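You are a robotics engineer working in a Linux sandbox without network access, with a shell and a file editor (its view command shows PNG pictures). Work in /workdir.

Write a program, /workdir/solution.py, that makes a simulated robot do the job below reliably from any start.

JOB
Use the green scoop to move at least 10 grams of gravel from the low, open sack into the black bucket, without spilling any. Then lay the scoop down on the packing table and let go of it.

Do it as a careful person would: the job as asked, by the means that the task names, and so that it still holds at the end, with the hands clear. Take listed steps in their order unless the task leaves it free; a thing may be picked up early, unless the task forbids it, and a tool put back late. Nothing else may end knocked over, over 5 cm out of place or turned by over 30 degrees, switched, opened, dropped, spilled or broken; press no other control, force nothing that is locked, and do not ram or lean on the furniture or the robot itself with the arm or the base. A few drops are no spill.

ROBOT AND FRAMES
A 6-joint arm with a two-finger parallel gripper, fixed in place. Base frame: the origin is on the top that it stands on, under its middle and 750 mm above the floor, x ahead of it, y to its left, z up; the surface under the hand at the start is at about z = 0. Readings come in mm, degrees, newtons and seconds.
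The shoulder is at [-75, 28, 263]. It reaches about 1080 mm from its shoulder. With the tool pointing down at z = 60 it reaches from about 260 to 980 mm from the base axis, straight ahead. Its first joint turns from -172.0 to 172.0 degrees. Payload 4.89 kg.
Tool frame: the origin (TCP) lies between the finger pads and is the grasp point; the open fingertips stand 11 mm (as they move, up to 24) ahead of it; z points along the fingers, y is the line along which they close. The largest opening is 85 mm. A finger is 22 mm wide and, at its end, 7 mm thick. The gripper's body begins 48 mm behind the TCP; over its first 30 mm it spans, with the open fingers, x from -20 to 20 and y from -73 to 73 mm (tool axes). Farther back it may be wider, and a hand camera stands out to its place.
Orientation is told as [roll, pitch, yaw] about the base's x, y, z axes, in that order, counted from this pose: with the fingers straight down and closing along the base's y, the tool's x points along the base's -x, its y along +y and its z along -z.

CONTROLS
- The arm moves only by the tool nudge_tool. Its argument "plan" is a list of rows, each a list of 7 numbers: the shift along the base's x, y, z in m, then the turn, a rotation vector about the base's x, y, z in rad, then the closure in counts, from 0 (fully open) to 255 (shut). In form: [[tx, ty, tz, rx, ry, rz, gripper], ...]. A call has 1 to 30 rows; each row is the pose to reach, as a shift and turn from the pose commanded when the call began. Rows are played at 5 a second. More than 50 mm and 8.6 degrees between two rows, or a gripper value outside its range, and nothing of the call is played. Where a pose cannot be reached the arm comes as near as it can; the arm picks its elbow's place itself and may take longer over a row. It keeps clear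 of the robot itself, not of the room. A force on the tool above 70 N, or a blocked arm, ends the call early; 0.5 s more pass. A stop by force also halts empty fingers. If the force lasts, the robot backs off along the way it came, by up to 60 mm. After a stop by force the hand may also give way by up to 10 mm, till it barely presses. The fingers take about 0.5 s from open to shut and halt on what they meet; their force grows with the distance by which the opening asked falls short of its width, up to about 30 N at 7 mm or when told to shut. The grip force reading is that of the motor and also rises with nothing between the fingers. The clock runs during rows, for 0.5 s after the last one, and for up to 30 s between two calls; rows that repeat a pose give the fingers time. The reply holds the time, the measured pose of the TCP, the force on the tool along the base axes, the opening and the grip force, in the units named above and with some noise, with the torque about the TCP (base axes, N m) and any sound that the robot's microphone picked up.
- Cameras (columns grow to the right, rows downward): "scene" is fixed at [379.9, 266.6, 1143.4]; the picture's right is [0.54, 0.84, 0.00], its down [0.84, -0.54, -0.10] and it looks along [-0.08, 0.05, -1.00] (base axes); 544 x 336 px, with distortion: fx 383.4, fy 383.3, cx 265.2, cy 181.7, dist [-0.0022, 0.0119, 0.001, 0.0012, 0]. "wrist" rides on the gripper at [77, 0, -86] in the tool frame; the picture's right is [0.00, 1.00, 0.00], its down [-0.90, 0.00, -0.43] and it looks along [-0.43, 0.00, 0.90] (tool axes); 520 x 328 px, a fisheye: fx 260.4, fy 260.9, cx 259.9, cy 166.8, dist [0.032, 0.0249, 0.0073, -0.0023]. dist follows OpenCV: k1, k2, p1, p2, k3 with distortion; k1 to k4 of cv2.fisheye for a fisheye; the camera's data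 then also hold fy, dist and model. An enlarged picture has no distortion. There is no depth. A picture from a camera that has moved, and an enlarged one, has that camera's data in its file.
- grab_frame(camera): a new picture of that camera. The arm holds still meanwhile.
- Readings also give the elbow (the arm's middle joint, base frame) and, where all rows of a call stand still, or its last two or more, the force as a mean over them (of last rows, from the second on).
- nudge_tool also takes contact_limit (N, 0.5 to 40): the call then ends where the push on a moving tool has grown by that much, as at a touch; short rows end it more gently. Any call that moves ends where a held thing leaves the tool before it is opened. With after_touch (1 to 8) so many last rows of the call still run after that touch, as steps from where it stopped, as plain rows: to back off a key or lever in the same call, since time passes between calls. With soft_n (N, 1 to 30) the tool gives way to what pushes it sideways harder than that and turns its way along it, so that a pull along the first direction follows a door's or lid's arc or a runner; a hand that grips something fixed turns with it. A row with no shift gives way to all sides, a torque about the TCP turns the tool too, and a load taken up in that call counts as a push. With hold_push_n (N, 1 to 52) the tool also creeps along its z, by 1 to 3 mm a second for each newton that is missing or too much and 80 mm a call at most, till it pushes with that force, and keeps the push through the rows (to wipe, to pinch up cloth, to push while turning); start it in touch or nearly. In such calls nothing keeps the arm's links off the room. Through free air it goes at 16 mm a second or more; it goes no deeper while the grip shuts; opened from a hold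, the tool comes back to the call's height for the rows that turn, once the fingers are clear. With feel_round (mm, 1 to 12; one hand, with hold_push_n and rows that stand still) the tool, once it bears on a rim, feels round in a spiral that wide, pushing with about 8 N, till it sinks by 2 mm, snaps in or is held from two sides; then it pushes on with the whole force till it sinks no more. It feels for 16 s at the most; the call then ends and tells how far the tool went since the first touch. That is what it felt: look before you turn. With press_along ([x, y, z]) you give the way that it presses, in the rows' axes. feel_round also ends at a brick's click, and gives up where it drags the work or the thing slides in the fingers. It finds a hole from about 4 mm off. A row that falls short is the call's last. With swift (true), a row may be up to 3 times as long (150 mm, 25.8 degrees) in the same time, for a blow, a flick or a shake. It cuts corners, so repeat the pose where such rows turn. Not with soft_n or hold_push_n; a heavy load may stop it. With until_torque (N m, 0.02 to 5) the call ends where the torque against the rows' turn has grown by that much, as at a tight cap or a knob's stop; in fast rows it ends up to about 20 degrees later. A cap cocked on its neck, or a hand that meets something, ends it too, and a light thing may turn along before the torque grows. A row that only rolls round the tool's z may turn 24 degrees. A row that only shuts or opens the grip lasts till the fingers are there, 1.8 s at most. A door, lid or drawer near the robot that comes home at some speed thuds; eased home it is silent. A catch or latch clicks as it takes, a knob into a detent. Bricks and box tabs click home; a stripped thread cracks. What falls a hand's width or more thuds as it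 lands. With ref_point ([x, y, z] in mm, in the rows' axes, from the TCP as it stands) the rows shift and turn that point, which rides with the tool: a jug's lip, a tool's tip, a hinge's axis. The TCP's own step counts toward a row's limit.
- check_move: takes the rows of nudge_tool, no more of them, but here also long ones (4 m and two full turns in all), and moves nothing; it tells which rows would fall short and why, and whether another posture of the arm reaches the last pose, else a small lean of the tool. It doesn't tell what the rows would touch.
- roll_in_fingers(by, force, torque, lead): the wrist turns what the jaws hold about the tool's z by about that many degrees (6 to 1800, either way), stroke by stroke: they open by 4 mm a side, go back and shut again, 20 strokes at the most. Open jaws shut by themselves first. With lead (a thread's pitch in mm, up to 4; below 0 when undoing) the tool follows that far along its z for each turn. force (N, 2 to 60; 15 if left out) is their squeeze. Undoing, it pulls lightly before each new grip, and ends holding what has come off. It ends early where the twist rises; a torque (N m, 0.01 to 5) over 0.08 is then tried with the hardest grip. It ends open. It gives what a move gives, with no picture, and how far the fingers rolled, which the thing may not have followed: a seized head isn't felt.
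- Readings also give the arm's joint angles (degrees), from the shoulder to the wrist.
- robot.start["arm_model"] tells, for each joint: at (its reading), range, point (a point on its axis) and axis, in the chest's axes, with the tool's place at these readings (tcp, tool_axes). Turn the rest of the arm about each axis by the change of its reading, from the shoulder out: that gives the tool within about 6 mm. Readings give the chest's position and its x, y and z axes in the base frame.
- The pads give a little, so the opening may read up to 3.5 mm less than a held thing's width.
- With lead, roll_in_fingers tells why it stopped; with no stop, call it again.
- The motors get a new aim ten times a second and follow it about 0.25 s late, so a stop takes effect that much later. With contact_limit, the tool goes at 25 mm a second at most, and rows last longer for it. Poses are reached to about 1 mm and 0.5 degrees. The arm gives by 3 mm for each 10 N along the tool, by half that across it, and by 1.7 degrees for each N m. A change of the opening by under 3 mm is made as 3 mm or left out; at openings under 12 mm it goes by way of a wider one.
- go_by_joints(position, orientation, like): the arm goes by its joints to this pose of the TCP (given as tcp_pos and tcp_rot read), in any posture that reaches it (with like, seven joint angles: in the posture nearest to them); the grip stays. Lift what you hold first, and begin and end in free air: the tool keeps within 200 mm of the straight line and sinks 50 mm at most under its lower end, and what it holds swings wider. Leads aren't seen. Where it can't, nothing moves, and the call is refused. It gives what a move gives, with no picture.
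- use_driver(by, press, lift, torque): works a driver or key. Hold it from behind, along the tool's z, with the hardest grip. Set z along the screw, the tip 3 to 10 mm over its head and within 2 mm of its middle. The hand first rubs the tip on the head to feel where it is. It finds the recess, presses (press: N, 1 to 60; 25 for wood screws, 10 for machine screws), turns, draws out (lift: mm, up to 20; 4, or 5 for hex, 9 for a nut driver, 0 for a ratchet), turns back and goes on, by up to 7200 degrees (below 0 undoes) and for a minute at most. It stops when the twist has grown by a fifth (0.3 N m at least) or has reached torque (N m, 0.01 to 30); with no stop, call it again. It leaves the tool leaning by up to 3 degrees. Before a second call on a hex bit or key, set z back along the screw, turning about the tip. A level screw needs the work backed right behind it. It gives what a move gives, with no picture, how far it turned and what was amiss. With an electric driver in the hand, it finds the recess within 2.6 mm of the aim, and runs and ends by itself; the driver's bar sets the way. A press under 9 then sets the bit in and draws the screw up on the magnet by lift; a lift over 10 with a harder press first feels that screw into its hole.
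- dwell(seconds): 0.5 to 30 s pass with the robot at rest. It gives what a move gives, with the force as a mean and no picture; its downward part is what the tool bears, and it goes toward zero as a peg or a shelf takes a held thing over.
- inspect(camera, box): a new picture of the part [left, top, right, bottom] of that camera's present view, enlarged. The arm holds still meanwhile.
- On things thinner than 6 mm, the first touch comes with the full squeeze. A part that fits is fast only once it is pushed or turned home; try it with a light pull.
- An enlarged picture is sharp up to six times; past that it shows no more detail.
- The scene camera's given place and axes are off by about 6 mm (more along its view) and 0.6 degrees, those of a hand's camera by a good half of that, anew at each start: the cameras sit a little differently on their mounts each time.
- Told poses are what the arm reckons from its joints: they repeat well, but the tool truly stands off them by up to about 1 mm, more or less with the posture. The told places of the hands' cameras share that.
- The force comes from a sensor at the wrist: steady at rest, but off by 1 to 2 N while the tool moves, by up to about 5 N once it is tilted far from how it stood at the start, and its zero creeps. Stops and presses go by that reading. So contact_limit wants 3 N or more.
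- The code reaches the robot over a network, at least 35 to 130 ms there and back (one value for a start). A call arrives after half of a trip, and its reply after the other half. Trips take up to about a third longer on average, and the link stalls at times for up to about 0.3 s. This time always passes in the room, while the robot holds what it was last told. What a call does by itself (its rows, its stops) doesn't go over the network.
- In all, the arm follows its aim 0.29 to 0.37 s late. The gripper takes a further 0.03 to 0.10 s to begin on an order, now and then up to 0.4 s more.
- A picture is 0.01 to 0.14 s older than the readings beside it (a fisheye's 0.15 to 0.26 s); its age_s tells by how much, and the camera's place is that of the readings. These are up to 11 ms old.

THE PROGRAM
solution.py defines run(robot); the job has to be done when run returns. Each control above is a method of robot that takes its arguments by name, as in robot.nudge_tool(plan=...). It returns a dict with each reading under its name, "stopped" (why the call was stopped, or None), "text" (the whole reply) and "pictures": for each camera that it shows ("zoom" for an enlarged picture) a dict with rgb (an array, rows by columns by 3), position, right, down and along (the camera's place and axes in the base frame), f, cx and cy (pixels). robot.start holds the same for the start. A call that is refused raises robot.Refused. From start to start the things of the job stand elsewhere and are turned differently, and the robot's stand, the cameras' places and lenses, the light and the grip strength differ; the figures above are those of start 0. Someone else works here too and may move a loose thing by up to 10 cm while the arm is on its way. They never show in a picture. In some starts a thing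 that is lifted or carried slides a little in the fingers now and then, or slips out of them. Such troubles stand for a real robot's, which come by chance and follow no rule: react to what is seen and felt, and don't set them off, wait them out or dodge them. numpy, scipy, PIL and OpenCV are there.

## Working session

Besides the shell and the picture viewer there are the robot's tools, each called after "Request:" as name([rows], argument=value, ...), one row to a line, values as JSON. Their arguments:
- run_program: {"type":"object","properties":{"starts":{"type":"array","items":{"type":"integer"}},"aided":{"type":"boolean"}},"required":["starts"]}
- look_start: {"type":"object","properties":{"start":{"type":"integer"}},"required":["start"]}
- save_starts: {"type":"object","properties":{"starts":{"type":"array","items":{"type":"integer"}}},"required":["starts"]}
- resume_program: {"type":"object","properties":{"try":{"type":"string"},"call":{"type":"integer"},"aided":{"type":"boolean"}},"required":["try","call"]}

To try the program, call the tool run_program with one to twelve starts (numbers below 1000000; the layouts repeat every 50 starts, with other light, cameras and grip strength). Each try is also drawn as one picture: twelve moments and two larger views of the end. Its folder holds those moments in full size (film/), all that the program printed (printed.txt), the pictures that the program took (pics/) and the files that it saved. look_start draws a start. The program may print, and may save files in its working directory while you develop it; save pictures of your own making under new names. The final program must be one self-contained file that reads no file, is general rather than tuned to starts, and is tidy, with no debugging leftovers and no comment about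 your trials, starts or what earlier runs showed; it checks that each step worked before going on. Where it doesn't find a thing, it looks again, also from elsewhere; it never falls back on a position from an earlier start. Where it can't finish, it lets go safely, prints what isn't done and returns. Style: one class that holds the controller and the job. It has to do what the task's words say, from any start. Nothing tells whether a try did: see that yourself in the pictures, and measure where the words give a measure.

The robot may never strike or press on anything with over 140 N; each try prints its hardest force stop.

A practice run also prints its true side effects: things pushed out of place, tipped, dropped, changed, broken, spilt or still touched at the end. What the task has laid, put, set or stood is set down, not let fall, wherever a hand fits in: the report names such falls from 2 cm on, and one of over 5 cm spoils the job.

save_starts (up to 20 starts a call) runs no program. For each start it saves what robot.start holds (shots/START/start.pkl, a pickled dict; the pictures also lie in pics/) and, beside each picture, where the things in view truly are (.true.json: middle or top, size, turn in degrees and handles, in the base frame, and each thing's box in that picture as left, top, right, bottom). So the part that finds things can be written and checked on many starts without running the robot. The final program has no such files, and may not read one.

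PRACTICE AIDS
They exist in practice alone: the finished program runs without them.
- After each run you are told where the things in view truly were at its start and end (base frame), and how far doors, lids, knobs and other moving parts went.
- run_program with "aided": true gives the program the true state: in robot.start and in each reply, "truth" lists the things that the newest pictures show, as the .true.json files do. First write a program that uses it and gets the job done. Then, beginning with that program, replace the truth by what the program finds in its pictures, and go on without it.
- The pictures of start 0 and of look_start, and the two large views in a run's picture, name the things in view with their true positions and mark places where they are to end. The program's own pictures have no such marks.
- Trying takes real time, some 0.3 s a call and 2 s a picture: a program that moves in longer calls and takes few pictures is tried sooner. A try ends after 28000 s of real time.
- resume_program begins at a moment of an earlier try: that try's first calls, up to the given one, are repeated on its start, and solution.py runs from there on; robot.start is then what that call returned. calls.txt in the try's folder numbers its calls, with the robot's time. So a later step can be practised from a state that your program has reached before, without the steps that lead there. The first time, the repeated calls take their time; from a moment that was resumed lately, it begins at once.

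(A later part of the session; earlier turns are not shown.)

```bash
cd /workdir; sed -n 800,1140p dev/core.py; cat dev/dbg.py dev/full.py dev/emb.py
```

```text
            if not self.find_scoop(self.look("wrist"), 0.7):
                return False
            shift, turn = self.scoop[:2] - before[:2], wrapped(self.scoop[2] - before[2])
            if np.linalg.norm(shift) > slack or abs(turn) > 5:
                return False
            way[:, :2] += shift + GRIP_POINT[0] * (direction(self.scoop[2]) - direction(before[2]))[:2]
            if self.follow([way[stage]], GENTLE, **({"contact_limit": 12} if stage > 2 else {})):
                return False
        return True

    def fit_held_scoop(self, picture, guess, usual, play):
        """How the scoop sits in the hand, as [grip point, yaw, lean, roll], and how well that fits."""
        blobs = green_blobs(picture, least_width=9)
        lines = edge_lines(picture, blobs[0], notches(filled(picture, blobs[0]))) if blobs else []
        if len(lines) < 60:
            return guess, 0.0

        def gaps(fit):
            turn = self.camera_turn @ HAND_DOWN @ attitude(fit[3:])
            return picture["f"] * outline_gaps(lines, turn, -self.camera_turn @ self.camera_place - turn @ fit[:3])

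        fit = fit_outline(lambda fit: np.r_[gaps(fit), (fit - usual) / [20, 3, 10, 2, 50, 2]],
                          np.clip(guess, usual - 0.9 * play, usual + 0.9 * play), (usual - play, usual + play))
        return fit, np.mean(np.abs(gaps(fit)) < 2)

    def close_on_handle(self):
        """Grip, and note the view of the scoop while it still lies flat; False if it sits badly."""
        self.set_fingers(SHUT)
        planned = np.r_[GRIP_POINT, 0, -self.pose()[4], 0]
        self.held_fit, quality = self.fit_held_scoop(self.look("wrist"), planned, planned, 2 * GRIP_TOLERANCE)
        self.fit_bias = self.held_fit - planned
        if not self.holding() or quality < 0.5 or (np.abs(self.fit_bias) > GRIP_TOLERANCE).any():
            return False
        self.grip_point, self.lean, self.laid_down = GRIP_POINT, planned[4], False
        return True

    def let_go(self):
        """Open the fingers and lift the hand clear."""
        self.grip_point, self.lean = None, 0.0
        self.set_fingers(HALF_OPEN)
        self.rise()

    def grip_worn(self):
        """Whether the scoop has slid so far in the fingers that it should be gripped anew before digging."""
        return self.grip_point[0] < -72 or self.grip_point[2] > 47 or self.lean > 72

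    def dangling(self):
        """Whether the handle has slid past the palm, so that the scoop can't be held level."""
        return self.grip_point[0] < -92 or self.lean > 88

    def track_scoop(self):
        """Look how the scoop sits in the fingers now. Returns the picture."""
        picture = self.look("wrist")
        fit, quality = self.fit_held_scoop(picture, self.held_fit, np.r_[GRIP_POINT, 0, 35, 0] + self.fit_bias, GRIP_PLAY)
        if quality < 0.5:
            return picture
        self.held_fit, steady = fit, not self.dangling()
        x, _, z, _, lean, _ = fit - self.fit_bias
        grip_point = np.array([x, 0.0, z])
        slid = attitude([0, lean, 0]) @ (LIP - grip_point) - attitude([0, self.lean, 0]) @ (LIP - self.grip_point)
        if np.linalg.norm(slid) > 5:
            self.grip_point, self.lean = grip_point, lean
        if steady and self.dangling():
            self.load = 0.0
            raise RuntimeError("the scoop has slid to the end of its handle")
        return picture

    def take_scoop(self):
        for _ in range(6):
            if self.scoop is None:
                self.search_scoop()
            if self.approach_handle() and self.close_on_handle():
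                way = self.way_down(self.pose())[1]
                self.move(way[3:1:-1], GENTLE)
                self.move(way[1::-1], STEADY)
                self.track_scoop()
                return
            self.let_go()
        self.scoop = None
        raise RuntimeError("the scoop could not be gripped")

    # ------------------------------------------------------------------ digging

    def over_gravel(self, heading, ahead, height, pitch):
        """The pose with the lip so far past the middle of the gravel and so high above it."""
        return self.lip_pose(self.sack["centre"] + ahead * direction(heading) + height * UP, heading, pitch)

    def dig_stroke(self, heading, depth):
        """Poses above the gravel, plunged in along the bowl's floor, and with the handle seated."""
        pitch = np.clip(self.lean + 15, 25, 42)
        run_in = min((depth + 12) / np.tan(np.radians(pitch)), 100)
        above = self.over_gravel(heading, -75, 12, pitch)
        plunged = self.over_gravel(heading, run_in - 75, -depth, pitch)
        seated = plunged + np.r_[15 * direction(heading), 0, min(self.lean - SEATED_LEAN, 0), 0]
        return np.array([raised(above, above[2] + 50), above, plunged, seated])

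    def dig_heading(self):
        """Dig along the mouth, away from the base, turned so that the hand keeps off the wall."""
        back = self.sack["back"]
        side = np.sign((self.sack["centre"] - self.base) @ direction(back + 90))

        def merit(turn):
            heading = back + side * turn
            poses = [*self.dig_stroke(heading, 45), self.over_gravel(heading, 40, 150, self.lean - SEATED_LEAN - 12)]
            return min(self.clearance(between(poses, 4)), 15) - 0.3 * abs(turn - 65)

        return back + side * max(range(50, 90, 5), key=merit)

    def gravel_in_place(self, picture):
        """Whether the picture shows gravel where the sack's mouth is taken to be."""
        grid = level_grid(self.sack["centre"], 170, 2.0, self.sack["centre"][2])
        inside = np.linalg.norm(self.in_sack_frame(grid)[..., :2] / self.sack["half"], axis=2) < 0.8
        seen = cv2.erode(rectify(picture, grid)[1].astype(np.uint8), np.ones((7, 7), np.uint8)) > 0
        grain = graininess(picture, grid, 2.0)[inside & seen]
        return grain.size > 300 and np.mean(grain > 0.045) > 0.7

    def dig(self, heading, depth):
        """One stroke: plunge in, turn the hand until the handle is seated, and lift the load out."""
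        self.move(self.dig_stroke(heading, depth)[:1], GENTLE)
        self.track_scoop()
        _, above, plunged, seated = self.dig_stroke(heading, depth)
        self.move([above], GENTLE)
        if self.follow([plunged], CREEP, contact_limit=25):
            seated[:3] += self.position - plunged[:3]
        self.follow([seated], CREEP, contact_limit=20)
        for ahead, height, pitch in ((50, 5 - depth, 34), (55, 5, 26), (45, 55, 18)):
            self.track_scoop()
            self.follow([self.over_gravel(heading, ahead, height, pitch)], CREEP, contact_limit=20)
        self.track_scoop()

    def fill_scoop(self):
        """Dig until the scoop holds enough or its grip is worn; False if the sack is no longer there."""
        heading = self.dig_heading()
        side = np.sign(wrapped(heading - self.sack["back"]))
        self.go(self.view_pose(self.sack["centre"], CARRY_HEIGHT + 20, [heading, 0, 0], (side * 30, -3)), FAST)
        picture = self.track_scoop()
        if not self.gravel_in_place(picture):
            return False
        self.find_bucket(picture)
        heading = self.dig_heading()
        self.go(self.over_gravel(heading, 20, 165, 0), STEADY)
        for depth in (44, 50, 54, 58):
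            if self.grip_worn():
                return True
            self.dig(heading, depth)
            # Nose up above the sack, so that whatever lies loose on the edges falls here.
            self.move([self.over_gravel(heading, 35, 150, -12), self.over_gravel(heading, 20, 165, 0)], GENTLE)
            self.load = grams_in_bowl(self.track_scoop(), *self.scoop_in_view())
            if self.load >= AIMED_GRAMS and self.lean > SEATED_LEAN - 17:
                return True
        if self.load < STONE_GRAMS:
            raise RuntimeError("no gravel could be dug up")
        return True

    # ------------------------------------------------------------------ pouring

    def pour_poses(self, heading, roll):
        """The pouring path; the roll, which sets in as the scoop tips, spares the wrist's last joint."""
        return np.array([self.lip_pose(np.r_[self.bucket[:2], height] + ahead * direction(heading),
                                       heading, pitch, roll * np.clip(pitch / 60 - 1, 0, 1))
                         for ahead, height, pitch in POUR_PATH])

    def plan_pour(self):
        """The heading and roll at which the arm can tip the scoop out, with the least turn from here."""
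        start = self.pose()[3]
        plans = [(heading, roll) for heading in start + np.arange(-180, 180, 6) for roll in (0, 12, -12, 22, -22)]
        plans.sort(key=lambda plan: abs(self.unwound(self.pour_poses(*plan)[0])[3] - start) + 2 * abs(plan[1]))
        for heading, roll in plans:
            variants = [self.pour_poses(heading + swing, roll) + [0, 0, 0, 0, more, 0]
                        for swing, more in ((0, 0), (-6, 4), (6, 4))]
            if (all(self.clearance(between(poses, 4)) > 15 for poses in variants)
                    and all(self.route(poses[0], poses[1:]) for poses in variants)):
                return heading, roll
        raise RuntimeError("the arm cannot tip the scoop over the bucket")

    def hover_over_bucket(self):
        """Bring the load over the bucket as it stands now; returns the heading and roll to pour at."""
        for _ in range(5):
            heading, roll = self.plan_pour()
            level = self.pour_poses(heading, roll)[0]
            self.go(level, GENTLE)
            self.track_scoop()
            self.move(self.pour_poses(heading, roll)[1:2], GENTLE)
            expected = self.bucket
            found = self.find_bucket(self.track_scoop(), 0.25, slack=0)
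            if found and np.linalg.norm(self.bucket - expected) < 30:
                return heading, roll
            self.move([level], GENTLE)
            if not found:
                self.go(self.over_gravel(self.dig_heading(), 20, 165, 0), GENTLE)
                self.find_bucket(self.look("scene")) or self.find_bucket(self.look("wrist"), 0.25)
        raise RuntimeError("the bucket was not found below the scoop")

    def pour(self):
        """Tip the scoop with its lip inside the bucket, once more if gravel is still seen in it."""
        heading, roll = self.hover_over_bucket()
        for _ in range(2):
            self.move(self.pour_poses(heading, roll)[2:4], GENTLE)
            self.track_scoop()
            poses = self.pour_poses(heading, roll)
            self.move(poses[4:], GENTLE)
            self.play(np.array([raised(poses[-1], poses[-1, 2] + lift) for lift in [0, 0, 14, 14] * 2 + [0] * 3]))
            self.move(poses[-2:1:-1], STEADY)
            if grams_in_bowl(self.track_scoop(), *self.scoop_in_view()) < STONE_GRAMS:
                break
        self.load = 0.0
        return heading

    def check_bucket(self, heading):
        """Look into the bucket past the side of the scoop, and count what lies in it."""
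        bottom = np.r_[self.bucket[:2], 8.0]
        views = [self.view_pose(bottom, LOOK_HEIGHT, [heading + swing, self.lean - 25, roll], (roll, -5))
                 for swing in (0, 30, -30) for roll in (35, -35)]
        views.sort(key=lambda view: -min(self.clearance(between([self.pose(), view], 6)), 60))
        self.go(views, STEADY)
        picture = self.look("wrist")
        corners = project(picture, level_grid(bottom, 100, 100, 8.0)).reshape(-1, 2)
        size = np.array(picture["rgb"].shape[1::-1])
        box = np.r_[np.maximum(corners.min(0), 0), np.minimum(corners.max(0), size)].astype(int).tolist()
        self.delivered = grams_in_bucket(self.zoom("wrist", box), self.bucket)

    def zoom(self, camera, box):
        return self.robot.inspect(camera=camera, box=box)["pictures"]["zoom"]

    # ------------------------------------------------------------------ laying the scoop down

    def lowering_arc(self, place, hand_pitch, pitches):
        """Poses that keep the lip on the table and draw it back while the scoop turns flat in the fingers."""
        heading = place[2]
        lip = np.r_[place[:2], 0] + attitude([heading, 0, 0]) @ LIP
        arc = np.array([self.lip_pose(lip + 0.008 * pitch ** 2 * direction(heading), heading, pitch) for pitch in pitches])
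        arc[:, 4] = hand_pitch + self.lean
        return arc

    def resting_places(self):
        """Places on the open table before the sack, the lip towards it, nearest to where the scoop lay first."""
        back = self.sack["back"]
        places = [np.r_[(self.sack["centre"] + attitude([back, 0, 0]) @ [-distance, side, 0])[:2], back]
                  for distance in (400, 450, 500) for side in np.linspace(-0.6, 0.6, 5) * self.sack["half"][1]]
        return sorted(places, key=lambda place: np.linalg.norm(place[:2] - self.scoop[:2]))

    def plan_rest(self):
        """A place for the scoop and the way down to it, so that it has to turn little in the fingers."""
        for lean in GRIP_LEANS[2:] if self.dangling() else (SEATED_LEAN, *GRIP_LEANS):
            pitch = max(self.lean - lean, 4)
            for place in self.resting_places():
                arc = self.lowering_arc(place, pitch - self.lean, np.linspace(pitch, 0, 5))
                room, way = self.way_down(raised(arc[0], arc[0, 2] + 5))
                room = min(room, self.clearance(arc), self.scoop_clearance([arc[0], np.r_[arc[-1, :4], 0, 0]]))
                if room > 22 and self.route(way[0], [*way[1:], *arc]):
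                    return place, way
        raise RuntimeError("there is no free place for the scoop")

    def lay_down(self):
        """Set the lip on the table, let the scoop turn flat, let go, and see that it lies there."""
        self.track_scoop()
        for _ in range(3):
            place, way = self.plan_rest()
            self.go(way[0], FAST)
            bucket, lean = self.bucket, self.lean
            self.find_bucket(self.track_scoop()) or self.find_bucket(self.look("scene"))
            if self.bucket is bucket and abs(self.lean - lean) < 8:
                break
        self.move(way[1:3], STEADY)
        hand_pitch = way[0, 4] - self.lean
        self.track_scoop()
        for least in (12, 0, 0):
            pitch = self.pose()[4]
            if abs(pitch) < 5 and abs(self.scoop_height()) < 5:
                break
            arc = self.lowering_arc(place, hand_pitch, np.linspace(max(pitch, 0), least if pitch > 18 else 0, 5))
            self.follow(arc, CREEP, contact_limit=12)
            self.track_scoop()
        if self.scoop_height() > 18:
            raise RuntimeError("the scoop did not come to rest on the table")
        self.load = 0.0
        self.let_go()
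        if not (self.view_from_above(np.r_[place[:2], 20], LOOK_HEIGHT - 50) and self.find_scoop(self.look("wrist"), 0.7)):
            self.search_scoop()
        self.laid_down = True

    # ------------------------------------------------------------------ the whole job

    def work(self):
        """Do whatever is still to be done."""
        for _ in range(14):
            if self.delivered >= WANTED_GRAMS + 2 * STONE_GRAMS:
                break
            if self.sack is None:
                self.survey()
            if self.grip_point is None:
                self.take_scoop()
            elif self.load >= STONE_GRAMS:
                self.check_bucket(self.pour())
            elif self.grip_worn():
                self.lay_down()
            elif not self.fill_scoop():
                self.lay_down()
                self.sack = None
        if not self.laid_down:
            if self.grip_point is None:
                self.take_scoop()
            self.lay_down()

    def release_safely(self):
        """The last resort: lower the scoop where it lay, until it bears on something, and let go."""
        low = np.r_[np.r_[self.scoop[:2], 0] + attitude([self.scoop[2], 0, 0]) @ GRIP_POINT, self.scoop[2], self.lean, 0]
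        way = self.way_down(low)[1]
        if not self.travel(way[0], STEADY):
            way = [raised(self.pose(), low[2])]
        self.follow(way, GENTLE, contact_limit=12)
        self.let_go()

    def attempt(self, step):
        """Try a step from a safe height; False if it ran into trouble."""
        try:
            self.rise()
            step()
        except (RuntimeError, self.robot.Refused) as trouble:
            print(f"Trouble: {trouble}.")
            return False
        return True

    def run(self):
        for _ in range(6):
            if self.attempt(self.work):
                break
        for last_resort in (self.lay_down, self.release_safely):
            if self.grip_point is not None:
                self.attempt(last_resort)
        if self.delivered < WANTED_GRAMS:
            print("Not done: less than 10 g of gravel was seen in the bucket.")
        if not self.laid_down:
            print("Not done: the scoop was not seen lying on the table.")


def run(robot):
    GravelJob(robot).run()

import pickle,time,glob,traceback
np.set_printoptions(precision=1,suppress=True,linewidth=200)
def truth(r,n='plastic scoop'):
    for t in r.get('truth',[]) or []:
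        if t['name']==n: return t['centre'],t['yaw'],t['tilt']
def brief(r): return ' '.join(str(r[k]) for k in ('t','tcp_pos','tcp_rot','wrist_force','wrist_torque','opening','grasp_force'))
class Spy:
    def __init__(s,robot): s.r=robot; s.last={}
    def __getattr__(s,n):
        f=getattr(s.r,n)
        if n=='check_move':
            def g(**k):
                r=f(**k)
                if 'short' in r['text']: Dbg.lines.append('check '+r['text'][:400].replace('\n',' '))
                return r
            return g
        if n in('grab_frame','inspect'):
            def g(**k): s.last=f(**k); return s.last
            return g
        return f
class Dbg(GravelJob):
    log=[]; tag=''; lines=[]
    def __init__(s,robot): super().__init__(Spy(robot))
    def say(s,*a): s.lines.append(' '.join(str(x) for x in a))
    def note(s,pic):
        s.log.append(dict(pic=pic,truth=s.robot.last.get('truth'),reading={k:v for k,v in s.reading.items() if k not in('pictures','truth')},state={k:v for k,v in s.__dict__.items() if k not in('robot','reading')},tag=s.tag))
        return pic
    def look(s,camera): return s.note(super().look(camera))
    def zoom(s,camera,box): return s.note(super().zoom(camera,box))
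    def play(s,poses,**o):
        try: t=super().play(poses,**o)
        except RuntimeError: print('LOST',s.tag,s.reading['stopped'],brief(s.reading)); raise
        finally:
            if 'heard' in s.reading['text']: print('HEARD',s.tag,s.reading['t'],[l for l in s.reading['text'].split('\n') if 'heard' in l])
        if t: print('STOP',s.tag,t,brief(s.reading))
        else:
            j=s.solve_arm(poses[-1])[0][0]; e=np.abs(j-np.delete(s.reading['joint angles'],2)).max()
            if e>3: print('JOINTS',s.tag,j,s.reading['joint angles'])
        s.say('  play',s.tag,brief(s.reading),'clr',round(s.clearance(poses[-1])) if s.sack is not None else '')
        return t
    def fit_held_scoop(s,*a):
        r=super().fit_held_scoop(*a); s.quality=r[1]; return r
    def track_scoop(s):
        try: return super().track_scoop()
        finally:
            turn=attitude(s.pose()[3:]); o=s.position-turn@s.grip_point
            s.say('track',len(s.log)-1,s.tag,s.grip_point,round(s.lean,1),'q',round(s.quality,2),'lip',o+turn@LIP,'pitch',round(s.pose()[4],1),'c',o+turn@[0,0,21.5],truth(s.robot.last))
    def find_bucket(s,p,*a,**k):
        c,h=((100,0),900) if s.bucket is None else (s.bucket,300)
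        r=super().find_bucket(p,*a,**k); s.say('bucket',len(s.log)-1,r,round(float(bucket_scores(p,level_grid(c,h,3,208),3).max()),2),s.bucket); return r
    def find_scoop(s,p,*a):
        r=super().find_scoop(p,*a); s.say('scoop',len(s.log)-1,s.scoop,truth(s.robot.last)); return r
    def gravel_in_place(s,p):
        r=super().gravel_in_place(p); s.say('gravel',len(s.log)-1,r); return r
    def dump(s):
        pickle.dump(s.log,open('log.pkl','wb')); open('trace.txt','w').write('\n'.join(s.lines)+'\n')
    @classmethod
    def restore(c,robot,state):
        s=c.__new__(c); s.__dict__.update(state); s.robot=Spy(robot)
        s.reading=robot.dwell(seconds=0.5); s.position,s.rotation=tool_pose(s.reading)
        return s
def _wrap(n):
    f=getattr(GravelJob,n)
    def g(s,*a,**k):
        old=s.tag; s.tag=n
        try: r=f(s,*a,**k)
        except Exception: s.say(traceback.format_exc()); raise
        finally: s.tag=old
        s.say('DONE',n,s.reading['t'],a,r,'load',round(s.load,1),'delivered',s.delivered,'lean',round(s.lean,1),'scoop',s.scoop,s.sack if n=='survey' else ''); return r
    setattr(Dbg,n,g)
for n in ('survey','take_scoop','dig','fill_scoop','hover_over_bucket','pour','check_bucket','lay_down'): _wrap(n)
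def run(robot):
    j=Dbg(robot)
    try: j.run()
    finally:
        j.dump(); print('loads',[l.split('load ')[1].split()[0] for l in j.lines if l.startswith('DONE fill_scoop')],'digs',sum(l.startswith('DONE dig') for l in j.lines),'delivered',j.delivered)
"""python3 dev/emb.py xfile [RUN IDX]: build solution.py with the logged state embedded"""
import sys,pickle,glob,base64
src=open('/workdir/dev/core.py').read()+open('/workdir/dev/dbg.py').read()
if len(sys.argv)>2:
    L=pickle.load(open(glob.glob(f'/workdir/runs/{sys.argv[2]}*')[0]+'/log.pkl','rb'))
    src+='\nimport base64\nSTATE=pickle.loads(base64.b64decode(%r))\n'%base64.b64encode(pickle.dumps(L[int(sys.argv[3])]['state']))
open('/workdir/solution.py','w').write(src+open(f'/workdir/dev/{sys.argv[1]}.py').read())
```

```bash
cd /workdir; python3 dev/emb.py full
```

```text
(no output)
```

Request:
run_program(starts=[30,31,32,33,34,35,36,39], aided=true)

```text
start 30: the program ran to its end; ended at 140 s after 91 calls; force stops 0; side effects: none; picture: runs/022_start30/film.png
truly, at the start (base frame, mm): plastic scoop middle [110.0, 479.0, 21.0], turned -167.0 degrees; open gravel sack middle [566.0, 413.0, 68.0], turned -90.0 degrees; bucket middle [300.0, 260.0, 105.0], turned -90.0 degrees; packing table top top [294.0, -68.0, 0.0], turned -90.0 degrees; bucket handle middle [194.0, 260.0, 184.0], turned to 93.0 degrees (shut 93.0, open -93.0); polythene bag middle [410.0, 36.0, 35.0]; polythene bag middle [404.0, 36.0, 32.0]; polythene bag middle [406.0, 40.0, 28.0]; small glass tank middle [628.0, 178.0, 83.0], turned -90.0 degrees; sack collar middle [659.0, 414.0, 166.0], its own corners [[567.0, 566.0, 131.0], [566.0, 264.0, 131.0], [694.0, 332.0, 226.0], [692.0, 513.0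, 211.0]], 18% lying open; polythene bag pack middle [407.0, 40.0, 20.0], turned -91.0 degrees; polythene bag pack middle [387.0, 53.0, 7.0], turned -91.0 degrees; small glass tank middle [640.0, 63.0, 83.0], turned -91.0 degrees
truly, at the end (base frame, mm): plastic scoop middle [76.0, 501.0, 21.0], turned 0.0 degrees; open gravel sack middle [566.0, 413.0, 68.0], turned -90.0 degrees; bucket middle [300.0, 260.0, 105.0], turned -90.0 degrees; packing table top top [294.0, -68.0, 0.0], turned -90.0 degrees; right near flap middle [320.0, 736.0, 200.0], turned to 0.1 degrees (shut 90.0, open 0.0); bucket handle middle [194.0, 260.0, 184.0], turned to 93.0 degrees (shut 93.0, open -93.0); right lower flap middle [366.0, 737.0, 197.0], turned to 0.0 degrees (shut 90.0, open 0.0); box near wall middle [319.0, 808.0, 200.0], turned to -0.0 degrees (shut 0.0, open 90.0); twisted tape scrap middle [165.0, 718.0, 3.0], turned -112.0 degrees; tape roll middle [337.0, 644.0, 46.0], turned to -0.0 degrees (shut 0.0, open 360.0); tape dispenser middle [319.0, 641.0, 27.0], turned -79.0 degrees; top flat box middle [365.0, 808.0, 197.0], turned -89.0 degrees; left near flap middle [319.0, 880.0, 200.0], turned to 0.1 degrees (shut 90.0, open 0.0); flat cardboard box middle [423.0, 805.0, 192.0], turned -91.0 degrees; flat cardboard box middle [420.0, 808.0, 186.0], turned -89.0 degrees; flat cardboard box middle [418.0, 808.0, 179.0], turned -90.0 degrees
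truly, parts that move: bucket handle turns from 93 (shut) to -93 (open) degrees: 93 at the start, 93 to 93 on the way, 93 at the end; right upper flap turns from 90 (shut) to 0 (open) degrees: 0.4 at the start, 0.4 to 0.4 on the way, 0.4 at the end; right lower flap turns from 90 (shut) to 0 (open) degrees: 0 at the start, 0 to 0 on the way, 0 at the end; right near flap turns from 90 (shut) to 0 (open) degrees: 0.1 at the start, 0.1 to 0.1 on the way, 0.1 at the end; right far flap turns from 90 (shut) to 0 (open) degrees: 0 at the start, 0 to 0 on the way, 0 at the end; box near wall turns from 0 (shut) to 90 (open) degrees: -0 at the start, -0 to -0 on the way, -0 at the end; tape roll turns from 0 (shut) to 360 (open) degrees: -0 at the start, -0 to -0 on the way, -0 at the end; left near flap turns from 90 (shut) to 0 (open) degrees: 0.1 at the start, 0.1 to 0.1 on the way, 0.1 at the end
loads ['41.6'] digs 1 delivered 87.0

start 31: the program ran to its end; ended at 126 s after 83 calls; force stops 0; side effects: none; picture: runs/022_start31/film.png
truly, at the start (base frame, mm): plastic scoop middle [69.0, 490.0, 21.0], turned -109.0 degrees; open gravel sack middle [566.0, 513.0, 68.0], turned -90.0 degrees; bucket middle [300.0, 360.0, 105.0], turned -90.0 degrees; packing table top top [294.0, 32.0, 0.0], turned -90.0 degrees; bucket handle middle [194.0, 360.0, 184.0], turned to 93.0 degrees (shut 93.0, open -93.0)
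truly, at the end (base frame, mm): plastic scoop middle [84.0, 506.0, 21.0], turned 1.0 degrees; open gravel sack middle [566.0, 513.0, 68.0], turned -90.0 degrees; bucket middle [300.0, 360.0, 105.0], turned -90.0 degrees; packing table top top [294.0, 32.0, 0.0], turned -90.0 degrees; bucket handle middle [194.0, 360.0, 184.0], turned to 93.0 degrees (shut 93.0, open -93.0); right near flap middle [320.0, 836.0, 200.0], turned to 0.1 degrees (shut 90.0, open 0.0); right lower flap middle [366.0, 837.0, 197.0], turned to 0.0 degrees (shut 90.0, open 0.0); tape roll middle [337.0, 744.0, 46.0], turned to -0.0 degrees (shut 0.0, open 360.0); twisted tape scrap middle [165.0, 818.0, 3.0], turned -112.0 degrees; tape dispenser middle [319.0, 741.0, 27.0], turned -79.0 degrees; box near wall middle [319.0, 908.0, 200.0], turned to -0.0 degrees (shut 0.0, open 90.0)
truly, parts that move: bucket handle turns from 93 (shut) to -93 (open) degrees: 93 at the start, 93 to 93 on the way, 93 at the end; right lower flap turns from 90 (shut) to 0 (open) degrees: 0 at the start, 0 to 0 on the way, 0 at the end; right near flap turns from 90 (shut) to 0 (open) degrees: 0.1 at the start, 0.1 to 0.1 on the way, 0.1 at the end; right upper flap turns from 90 (shut) to 0 (open) degrees: 0.4 at the start, 0.4 to 0.4 on the way, 0.4 at the end; right far flap turns from 90 (shut) to 0 (open) degrees: 0 at the start, 0 to 0 on the way, 0 at the end; tape roll turns from 0 (shut) to 360 (open) degrees: -0 at the start, -0 to -0 on the way, -0 at the end; box near wall turns from 0 (shut) to 90 (open) degrees: -0 at the start, -0 to -0 on the way, -0 at the end; on/off key slides from 0 (shut) to 2 (open) mm: -0 at the start, -0 to -0 on the way, -0 at the end
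loads ['43.6'] digs 1 delivered 84.0

start 32: the program ran to its end; ended at 123 s after 83 calls; force stops 0; side effects: none; picture: runs/022_start32/film.png
truly, at the start (base frame, mm): plastic scoop middle [194.0, 510.0, 21.0], turned 176.0 degrees; open gravel sack middle [566.0, 414.0, 68.0], turned -90.0 degrees; bucket middle [300.0, 260.0, 105.0], turned -90.0 degrees; packing table top top [294.0, -67.0, 0.0], turned -90.0 degrees; right near flap middle [320.0, 736.0, 200.0], turned to 0.1 degrees (shut 90.0, open 0.0); bucket handle middle [194.0, 260.0, 184.0], turned to 93.0 degrees (shut 93.0, open -93.0); right lower flap middle [366.0, 737.0, 197.0], turned to 0.0 degrees (shut 90.0, open 0.0); box near wall middle [319.0, 808.0, 200.0], turned to -0.0 degrees (shut 0.0, open 90.0)
truly, at the end (base frame, mm): plastic scoop middle [178.0, 498.0, 21.0], turned 1.0 degrees; open gravel sack middle [566.0, 414.0, 68.0], turned -90.0 degrees; bucket middle [300.0, 260.0, 105.0], turned -90.0 degrees; packing table top top [294.0, -67.0, 0.0], turned -90.0 degrees; right near flap middle [320.0, 736.0, 200.0], turned to 0.1 degrees (shut 90.0, open 0.0); right lower flap middle [366.0, 737.0, 197.0], turned to 0.0 degrees (shut 90.0, open 0.0); box near wall middle [319.0, 808.0, 200.0], turned to -0.0 degrees (shut 0.0, open 90.0); bucket handle middle [194.0, 260.0, 184.0], turned to 93.0 degrees (shut 93.0, open -93.0); tape roll middle [337.0, 644.0, 46.0], turned to -0.0 degrees (shut 0.0, open 360.0); tape dispenser middle [319.0, 641.0, 27.0], turned -79.0 degrees; right upper flap middle [482.0, 738.0, 200.0], turned to 0.4 degrees (shut 90.0, open 0.0); twisted tape scrap middle [165.0, 718.0, 3.0], turned -112.0 degrees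; flat cardboard box middle [423.0, 805.0, 192.0], turned -91.0 degrees; flat cardboard box middle [420.0, 808.0, 186.0], turned -89.0 degrees; flat cardboard box middle [418.0, 808.0, 179.0], turned -90.0 degrees; left near flap middle [318.0, 880.0, 200.0], turned to 0.1 degrees (shut 90.0, open 0.0)
truly, parts that move: right near flap turns from 90 (shut) to 0 (open) degrees: 0.1 at the start, 0.1 to 0.1 on the way, 0.1 at the end; bucket handle turns from 93 (shut) to -93 (open) degrees: 93 at the start, 93 to 93 on the way, 93 at the end; right lower flap turns from 90 (shut) to 0 (open) degrees: 0 at the start, 0 to 0 on the way, 0 at the end; box near wall turns from 0 (shut) to 90 (open) degrees: -0 at the start, -0 to -0 on the way, -0 at the end; right upper flap turns from 90 (shut) to 0 (open) degrees: 0.4 at the start, 0.4 to 0.4 on the way, 0.4 at the end; right far flap turns from 90 (shut) to 0 (open) degrees: 0 at the start, 0 to 0 on the way, 0 at the end; tape roll turns from 0 (shut) to 360 (open) degrees: -0 at the start, -0 to -0 on the way, -0 at the end; left near flap turns from 90 (shut) to 0 (open) degrees: 0.1 at the start, 0.1 to 0.1 on the way, 0.1 at the end
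loads ['44.2'] digs 1 delivered 105.0

start 33: the program ran to its end; ended at 122 s after 84 calls; force stops 0; side effects: none; picture: runs/022_start33/film.png
truly, at the start (base frame, mm): plastic scoop middle [67.0, 612.0, 21.0], turned -52.0 degrees; open gravel sack middle [566.0, 463.0, 68.0], turned -90.0 degrees; bucket middle [300.0, 310.0, 105.0], turned -90.0 degrees; packing table top top [294.0, -18.0, 0.0], turned -90.0 degrees; bucket handle middle [194.0, 310.0, 184.0], turned to 93.0 degrees (shut 93.0, open -93.0); sack collar middle [659.0, 464.0, 166.0], its own corners [[567.0, 616.0, 131.0], [566.0, 314.0, 131.0], [694.0, 382.0, 226.0], [692.0, 563.0, 211.0]], 18% lying open; small glass tank middle [628.0, 228.0, 83.0], turned -90.0 degrees
truly, at the end (base frame, mm): plastic scoop middle [76.0, 531.0, 21.0], turned 2.0 degrees; open gravel sack middle [566.0, 463.0, 68.0], turned -90.0 degrees; bucket middle [300.0, 310.0, 105.0], turned -90.0 degrees; packing table top top [294.0, -18.0, 0.0], turned -90.0 degrees; right near flap middle [320.0, 786.0, 200.0], turned to 0.1 degrees (shut 90.0, open 0.0); bucket handle middle [194.0, 310.0, 184.0], turned to 93.0 degrees (shut 93.0, open -93.0); right lower flap middle [366.0, 787.0, 197.0], turned to 0.0 degrees (shut 90.0, open 0.0); box near wall middle [319.0, 858.0, 200.0], turned to -0.0 degrees (shut 0.0, open 90.0); twisted tape scrap middle [165.0, 768.0, 3.0], turned -112.0 degrees; tape roll middle [337.0, 694.0, 46.0], turned to -0.0 degrees (shut 0.0, open 360.0); tape dispenser middle [319.0, 691.0, 27.0], turned -79.0 degrees; top flat box middle [365.0, 858.0, 197.0], turned -89.0 degrees; left near flap middle [319.0, 930.0, 200.0], turned to 0.1 degrees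 (shut 90.0, open 0.0)
truly, parts that move: bucket handle turns from 93 (shut) to -93 (open) degrees: 93 at the start, 93 to 93 on the way, 93 at the end; right upper flap turns from 90 (shut) to 0 (open) degrees: 0.4 at the start, 0.4 to 0.4 on the way, 0.4 at the end; right lower flap turns from 90 (shut) to 0 (open) degrees: 0 at the start, 0 to 0 on the way, 0 at the end; right near flap turns from 90 (shut) to 0 (open) degrees: 0.1 at the start, 0.1 to 0.1 on the way, 0.1 at the end; right far flap turns from 90 (shut) to 0 (open) degrees: 0 at the start, 0 to 0 on the way, 0 at the end; box near wall turns from 0 (shut) to 90 (open) degrees: -0 at the start, -0 to -0 on the way, -0 at the end; left near flap turns from 90 (shut) to 0 (open) degrees: 0.1 at the start, 0.1 to 0.1 on the way, 0.1 at the end; tape roll turns from 0 (shut) to 360 (open) degrees: -0 at the start, -0 to -0 on the way, -0 at the end
loads ['54.0'] digs 1 delivered 114.0

start 34: the program ran to its end; ended at 134 s after 84 calls; force stops 0; side effects: none; picture: runs/022_start34/film.png
truly, at the start (base frame, mm): plastic scoop middle [66.0, 445.0, 21.0], turned 57.0 degrees; open gravel sack middle [566.0, 413.0, 68.0], turned -90.0 degrees; bucket middle [300.0, 260.0, 105.0], turned -90.0 degrees; packing table top top [294.0, -68.0, 0.0], turned -90.0 degrees; sack collar middle [659.0, 414.0, 166.0], its own corners [[567.0, 566.0, 131.0], [566.0, 264.0, 131.0], [694.0, 332.0, 226.0], [692.0, 513.0, 211.0]], 18% lying open; right upper flap middle [482.0, 738.0, 200.0], turned to 0.4 degrees (shut 90.0, open 0.0); right far flap middle [528.0, 738.0, 197.0], turned to 0.0 degrees (shut 90.0, open 0.0); right lower flap middle [366.0, 737.0, 197.0], turned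 to 0.0 degrees (shut 90.0, open 0.0); bucket handle middle [194.0, 260.0, 184.0], turned to 93.0 degrees (shut 93.0, open -93.0); right near flap middle [320.0, 736.0, 200.0], turned to 0.1 degrees (shut 90.0, open 0.0); plastic fern middle [535.0, 601.0, 21.0], turned -90.0 degrees; tape roll middle [337.0, 644.0, 46.0], turned to -0.0 degrees (shut 0.0, open 360.0); variegated plastic plant middle [572.0, 609.0, 34.0], turned -90.0 degrees; box upper wall middle [481.0, 809.0, 200.0], turned to 0.0 degrees (shut 0.0, open 90.0); flat cardboard box middle [423.0, 805.0, 192.0], turned -91.0 degrees; small plastic tub middle [455.0, 647.0, 19.0], turned -80.0 degrees
truly, at the end (base frame, mm): plastic scoop middle [82.0, 449.0, 21.0], turned 1.0 degrees; open gravel sack middle [566.0, 413.0, 68.0], turned -90.0 degrees; bucket middle [300.0, 260.0, 105.0], turned -90.0 degrees; packing table top top [294.0, -68.0, 0.0], turned -90.0 degrees; bucket handle middle [194.0, 260.0, 184.0], turned to 93.0 degrees (shut 93.0, open -93.0); right near flap middle [320.0, 736.0, 200.0], turned to 0.1 degrees (shut 90.0, open 0.0); right lower flap middle [366.0, 737.0, 197.0], turned to 0.0 degrees (shut 90.0, open 0.0); twisted tape scrap middle [165.0, 718.0, 3.0], turned -112.0 degrees; box near wall middle [319.0, 808.0, 200.0], turned to -0.0 degrees (shut 0.0, open 90.0); tape roll middle [337.0, 644.0, 46.0], turned to -0.0 degrees (shut 0.0, open 360.0); tape dispenser middle [319.0, 641.0, 27.0], turned -79.0 degrees
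truly, parts that move: right upper flap turns from 90 (shut) to 0 (open) degrees: 0.4 at the start, 0.4 to 0.4 on the way, 0.4 at the end; right far flap turns from 90 (shut) to 0 (open) degrees: 0 at the start, 0 to 0 on the way, 0 at the end; right lower flap turns from 90 (shut) to 0 (open) degrees: 0 at the start, 0 to 0 on the way, 0 at the end; bucket handle turns from 93 (shut) to -93 (open) degrees: 93 at the start, 93 to 93 on the way, 93 at the end; right near flap turns from 90 (shut) to 0 (open) degrees: 0.1 at the start, 0.1 to 0.1 on the way, 0.1 at the end; tape roll turns from 0 (shut) to 360 (open) degrees: -0 at the start, -0 to -0 on the way, -0 at the end; box upper wall turns from 0 (shut) to 90 (open) degrees: 0 at the start, 0 to 0 on the way, 0 at the end; box near wall turns from 0 (shut) to 90 (open) degrees: -0 at the start, -0 to -0 on the way, -0 at the end
loads ['29.5'] digs 1 delivered 103.5

start 35: the program ran to its end; ended at 168 s after 94 calls; force stops 0; side effects: none; picture: runs/022_start35/film.png
truly, at the start (base frame, mm): plastic scoop middle [100.0, 592.0, 21.0], turned 75.0 degrees; open gravel sack middle [566.0, 513.0, 68.0], turned -90.0 degrees; bucket middle [300.0, 360.0, 105.0], turned -90.0 degrees; packing table top top [294.0, 32.0, 0.0], turned -90.0 degrees; bucket handle middle [194.0, 360.0, 184.0], turned to 93.0 degrees (shut 93.0, open -93.0)
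truly, at the end (base frame, mm): plastic scoop middle [79.0, 584.0, 21.0], turned 2.0 degrees; open gravel sack middle [566.0, 513.0, 68.0], turned -90.0 degrees; bucket middle [300.0, 360.0, 105.0], turned -90.0 degrees; packing table top top [294.0, 32.0, 0.0], turned -90.0 degrees; right near flap middle [320.0, 836.0, 200.0], turned to 0.1 degrees (shut 90.0, open 0.0); bucket handle middle [194.0, 360.0, 184.0], turned to 93.0 degrees (shut 93.0, open -93.0); right lower flap middle [366.0, 837.0, 197.0], turned to 0.0 degrees (shut 90.0, open 0.0); box near wall middle [319.0, 908.0, 200.0], turned to -0.0 degrees (shut 0.0, open 90.0); twisted tape scrap middle [165.0, 818.0, 3.0], turned -112.0 degrees; tape roll middle [337.0, 744.0, 46.0], turned to -0.0 degrees (shut 0.0, open 360.0); tape dispenser middle [319.0, 741.0, 27.0], turned -79.0 degrees; top flat box middle [365.0, 908.0, 197.0], turned -89.0 degrees; left near flap middle [319.0, 980.0, 200.0], turned to 0.1 degrees (shut 90.0, open 0.0)
truly, parts that move: bucket handle turns from 93 (shut) to -93 (open) degrees: 93 at the start, 93 to 93 on the way, 93 at the end; right lower flap turns from 90 (shut) to 0 (open) degrees: 0 at the start, 0 to 0 on the way, 0 at the end; right near flap turns from 90 (shut) to 0 (open) degrees: 0.1 at the start, 0.1 to 0.1 on the way, 0.1 at the end; right upper flap turns from 90 (shut) to 0 (open) degrees: 0.4 at the start, 0.4 to 0.4 on the way, 0.4 at the end; right far flap turns from 90 (shut) to 0 (open) degrees: 0 at the start, 0 to 0 on the way, 0 at the end; box near wall turns from 0 (shut) to 90 (open) degrees: -0 at the start, -0 to -0 on the way, -0 at the end; tape roll turns from 0 (shut) to 360 (open) degrees: -0 at the start, -0 to -0 on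 the way, -0 at the end; left near flap turns from 90 (shut) to 0 (open) degrees: 0.1 at the start, 0.1 to 0.1 on the way, 0.1 at the end
loads ['33.9'] digs 1 delivered 82.5

start 36: the program ran to its end; ended at 141 s after 97 calls; force stops 0; side effects: none; picture: runs/022_start36/film.png
truly, at the start (base frame, mm): plastic scoop middle [245.0, 621.0, 21.0], turned -173.0 degrees; open gravel sack middle [566.0, 513.0, 68.0], turned -90.0 degrees; bucket middle [300.0, 360.0, 105.0], turned -90.0 degrees; packing table top top [294.0, 32.0, 0.0], turned -90.0 degrees; sack collar middle [659.0, 514.0, 166.0], its own corners [[567.0, 666.0, 131.0], [566.0, 364.0, 131.0], [694.0, 432.0, 226.0], [692.0, 613.0, 211.0]], 18% lying open; small glass tank middle [628.0, 278.0, 83.0], turned -90.0 degrees; small glass tank middle [640.0, 163.0, 83.0], turned -91.0 degrees; bucket handle middle [194.0, 360.0, 184.0], turned to 93.0 degrees (shut 93.0, open -93.0); polythene bag middle [410.0, 136.0, 35.0]; polythene bag middle [406.0, 140.0, 28.0]; polythene bag middle [404.0, 136.0, 32.0]; polythene bag pack middle [407.0, 140.0, 20.0], turned -91.0 degrees; polythene bag pack middle [387.0, 153.0, 7.0], turned -91.0 degrees
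truly, at the end (base frame, mm): plastic scoop middle [175.0, 588.0, 21.0], turned 1.0 degrees; open gravel sack middle [566.0, 513.0, 68.0], turned -90.0 degrees; bucket middle [300.0, 360.0, 105.0], turned -90.0 degrees; packing table top top [294.0, 32.0, 0.0], turned -90.0 degrees; right lower flap middle [366.0, 837.0, 197.0], turned to 0.0 degrees (shut 90.0, open 0.0); bucket handle middle [194.0, 360.0, 184.0], turned to 93.0 degrees (shut 93.0, open -93.0); tape roll middle [337.0, 744.0, 46.0], turned to -0.0 degrees (shut 0.0, open 360.0); tape dispenser middle [319.0, 741.0, 27.0], turned -79.0 degrees; right upper flap middle [482.0, 838.0, 200.0], turned to 0.4 degrees (shut 90.0, open 0.0); twisted tape scrap middle [165.0, 818.0, 3.0], turned -112.0 degrees; flat cardboard box middle [423.0, 905.0, 192.0], turned -91.0 degrees; flat cardboard box middle [420.0, 908.0, 186.0], turned -89.0 degrees; flat cardboard box middle [418.0, 908.0, 179.0], turned -90.0 degrees; flat cardboard box middle [415.0, 904.0, 167.0], turned -90.0 degrees; flat cardboard box middle [417.0, 907.0, 173.0], turned -89.0 degrees; flat cardboard box middle [423.0, 906.0, 160.0], turned -89.0 degrees
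truly, parts that move: bucket handle turns from 93 (shut) to -93 (open) degrees: 93 at the start, 93 to 93 on the way, 93 at the end; right lower flap turns from 90 (shut) to 0 (open) degrees: 0 at the start, 0 to 0 on the way, 0 at the end; right near flap turns from 90 (shut) to 0 (open) degrees: 0.1 at the start, 0.1 to 0.1 on the way, 0.1 at the end; right upper flap turns from 90 (shut) to 0 (open) degrees: 0.4 at the start, 0.4 to 0.4 on the way, 0.4 at the end; right far flap turns from 90 (shut) to 0 (open) degrees: 0 at the start, 0 to 0 on the way, 0 at the end; box near wall turns from 0 (shut) to 90 (open) degrees: -0 at the start, -0 to -0 on the way, -0 at the end; tape roll turns from 0 (shut) to 360 (open) degrees: -0 at the start, -0 to -0 on the way, -0 at the end; on/off key slides from 0 (shut) to 2 (open) mm: -0 at the start, -0 to -0 on the way, -0 at the end
loads ['58.0'] digs 1 delivered 102.0

start 39: the program ran to its end; ended at 133 s after 84 calls; force stops 0; side effects: none; picture: runs/022_start39/film.png
truly, at the start (base frame, mm): plastic scoop middle [46.0, 416.0, 21.0], turned 34.0 degrees; open gravel sack middle [566.0, 513.0, 68.0], turned -90.0 degrees; bucket middle [300.0, 360.0, 105.0], turned -90.0 degrees; packing table top top [294.0, 32.0, 0.0], turned -90.0 degrees; bucket handle middle [194.0, 360.0, 184.0], turned to 93.0 degrees (shut 93.0, open -93.0)
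truly, at the end (base frame, mm): plastic scoop middle [78.0, 491.0, 21.0], turned 2.0 degrees; open gravel sack middle [566.0, 513.0, 68.0], turned -90.0 degrees; bucket middle [300.0, 360.0, 105.0], turned -90.0 degrees; packing table top top [294.0, 32.0, 0.0], turned -90.0 degrees; bucket handle middle [194.0, 360.0, 184.0], turned to 93.0 degrees (shut 93.0, open -93.0); right near flap middle [320.0, 836.0, 200.0], turned to 0.1 degrees (shut 90.0, open 0.0); right lower flap middle [366.0, 837.0, 197.0], turned to 0.0 degrees (shut 90.0, open 0.0); tape roll middle [337.0, 744.0, 46.0], turned to -0.0 degrees (shut 0.0, open 360.0); twisted tape scrap middle [165.0, 818.0, 3.0], turned -112.0 degrees; tape dispenser middle [319.0, 741.0, 27.0], turned -79.0 degrees; box near wall middle [319.0, 908.0, 200.0], turned to -0.0 degrees (shut 0.0, open 90.0)
truly, parts that move: bucket handle turns from 93 (shut) to -93 (open) degrees: 93 at the start, 93 to 93 on the way, 93 at the end; right upper flap turns from 90 (shut) to 0 (open) degrees: 0.4 at the start, 0.4 to 0.4 on the way, 0.4 at the end; right lower flap turns from 90 (shut) to 0 (open) degrees: 0 at the start, 0 to 0 on the way, 0 at the end; right near flap turns from 90 (shut) to 0 (open) degrees: 0.1 at the start, 0.1 to 0.1 on the way, 0.1 at the end; right far flap turns from 90 (shut) to 0 (open) degrees: 0 at the start, 0 to 0 on the way, 0 at the end; tape roll turns from 0 (shut) to 360 (open) degrees: -0 at the start, -0 to -0 on the way, -0 at the end; box near wall turns from 0 (shut) to 90 (open) degrees: -0 at the start, -0 to -0 on the way, -0 at the end; on/off key slides from 0 (shut) to 2 (open) mm: -0 at the start, -0 to -0 on the way, -0 at the end
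loads ['37.0'] digs 1 delivered 84.0
```

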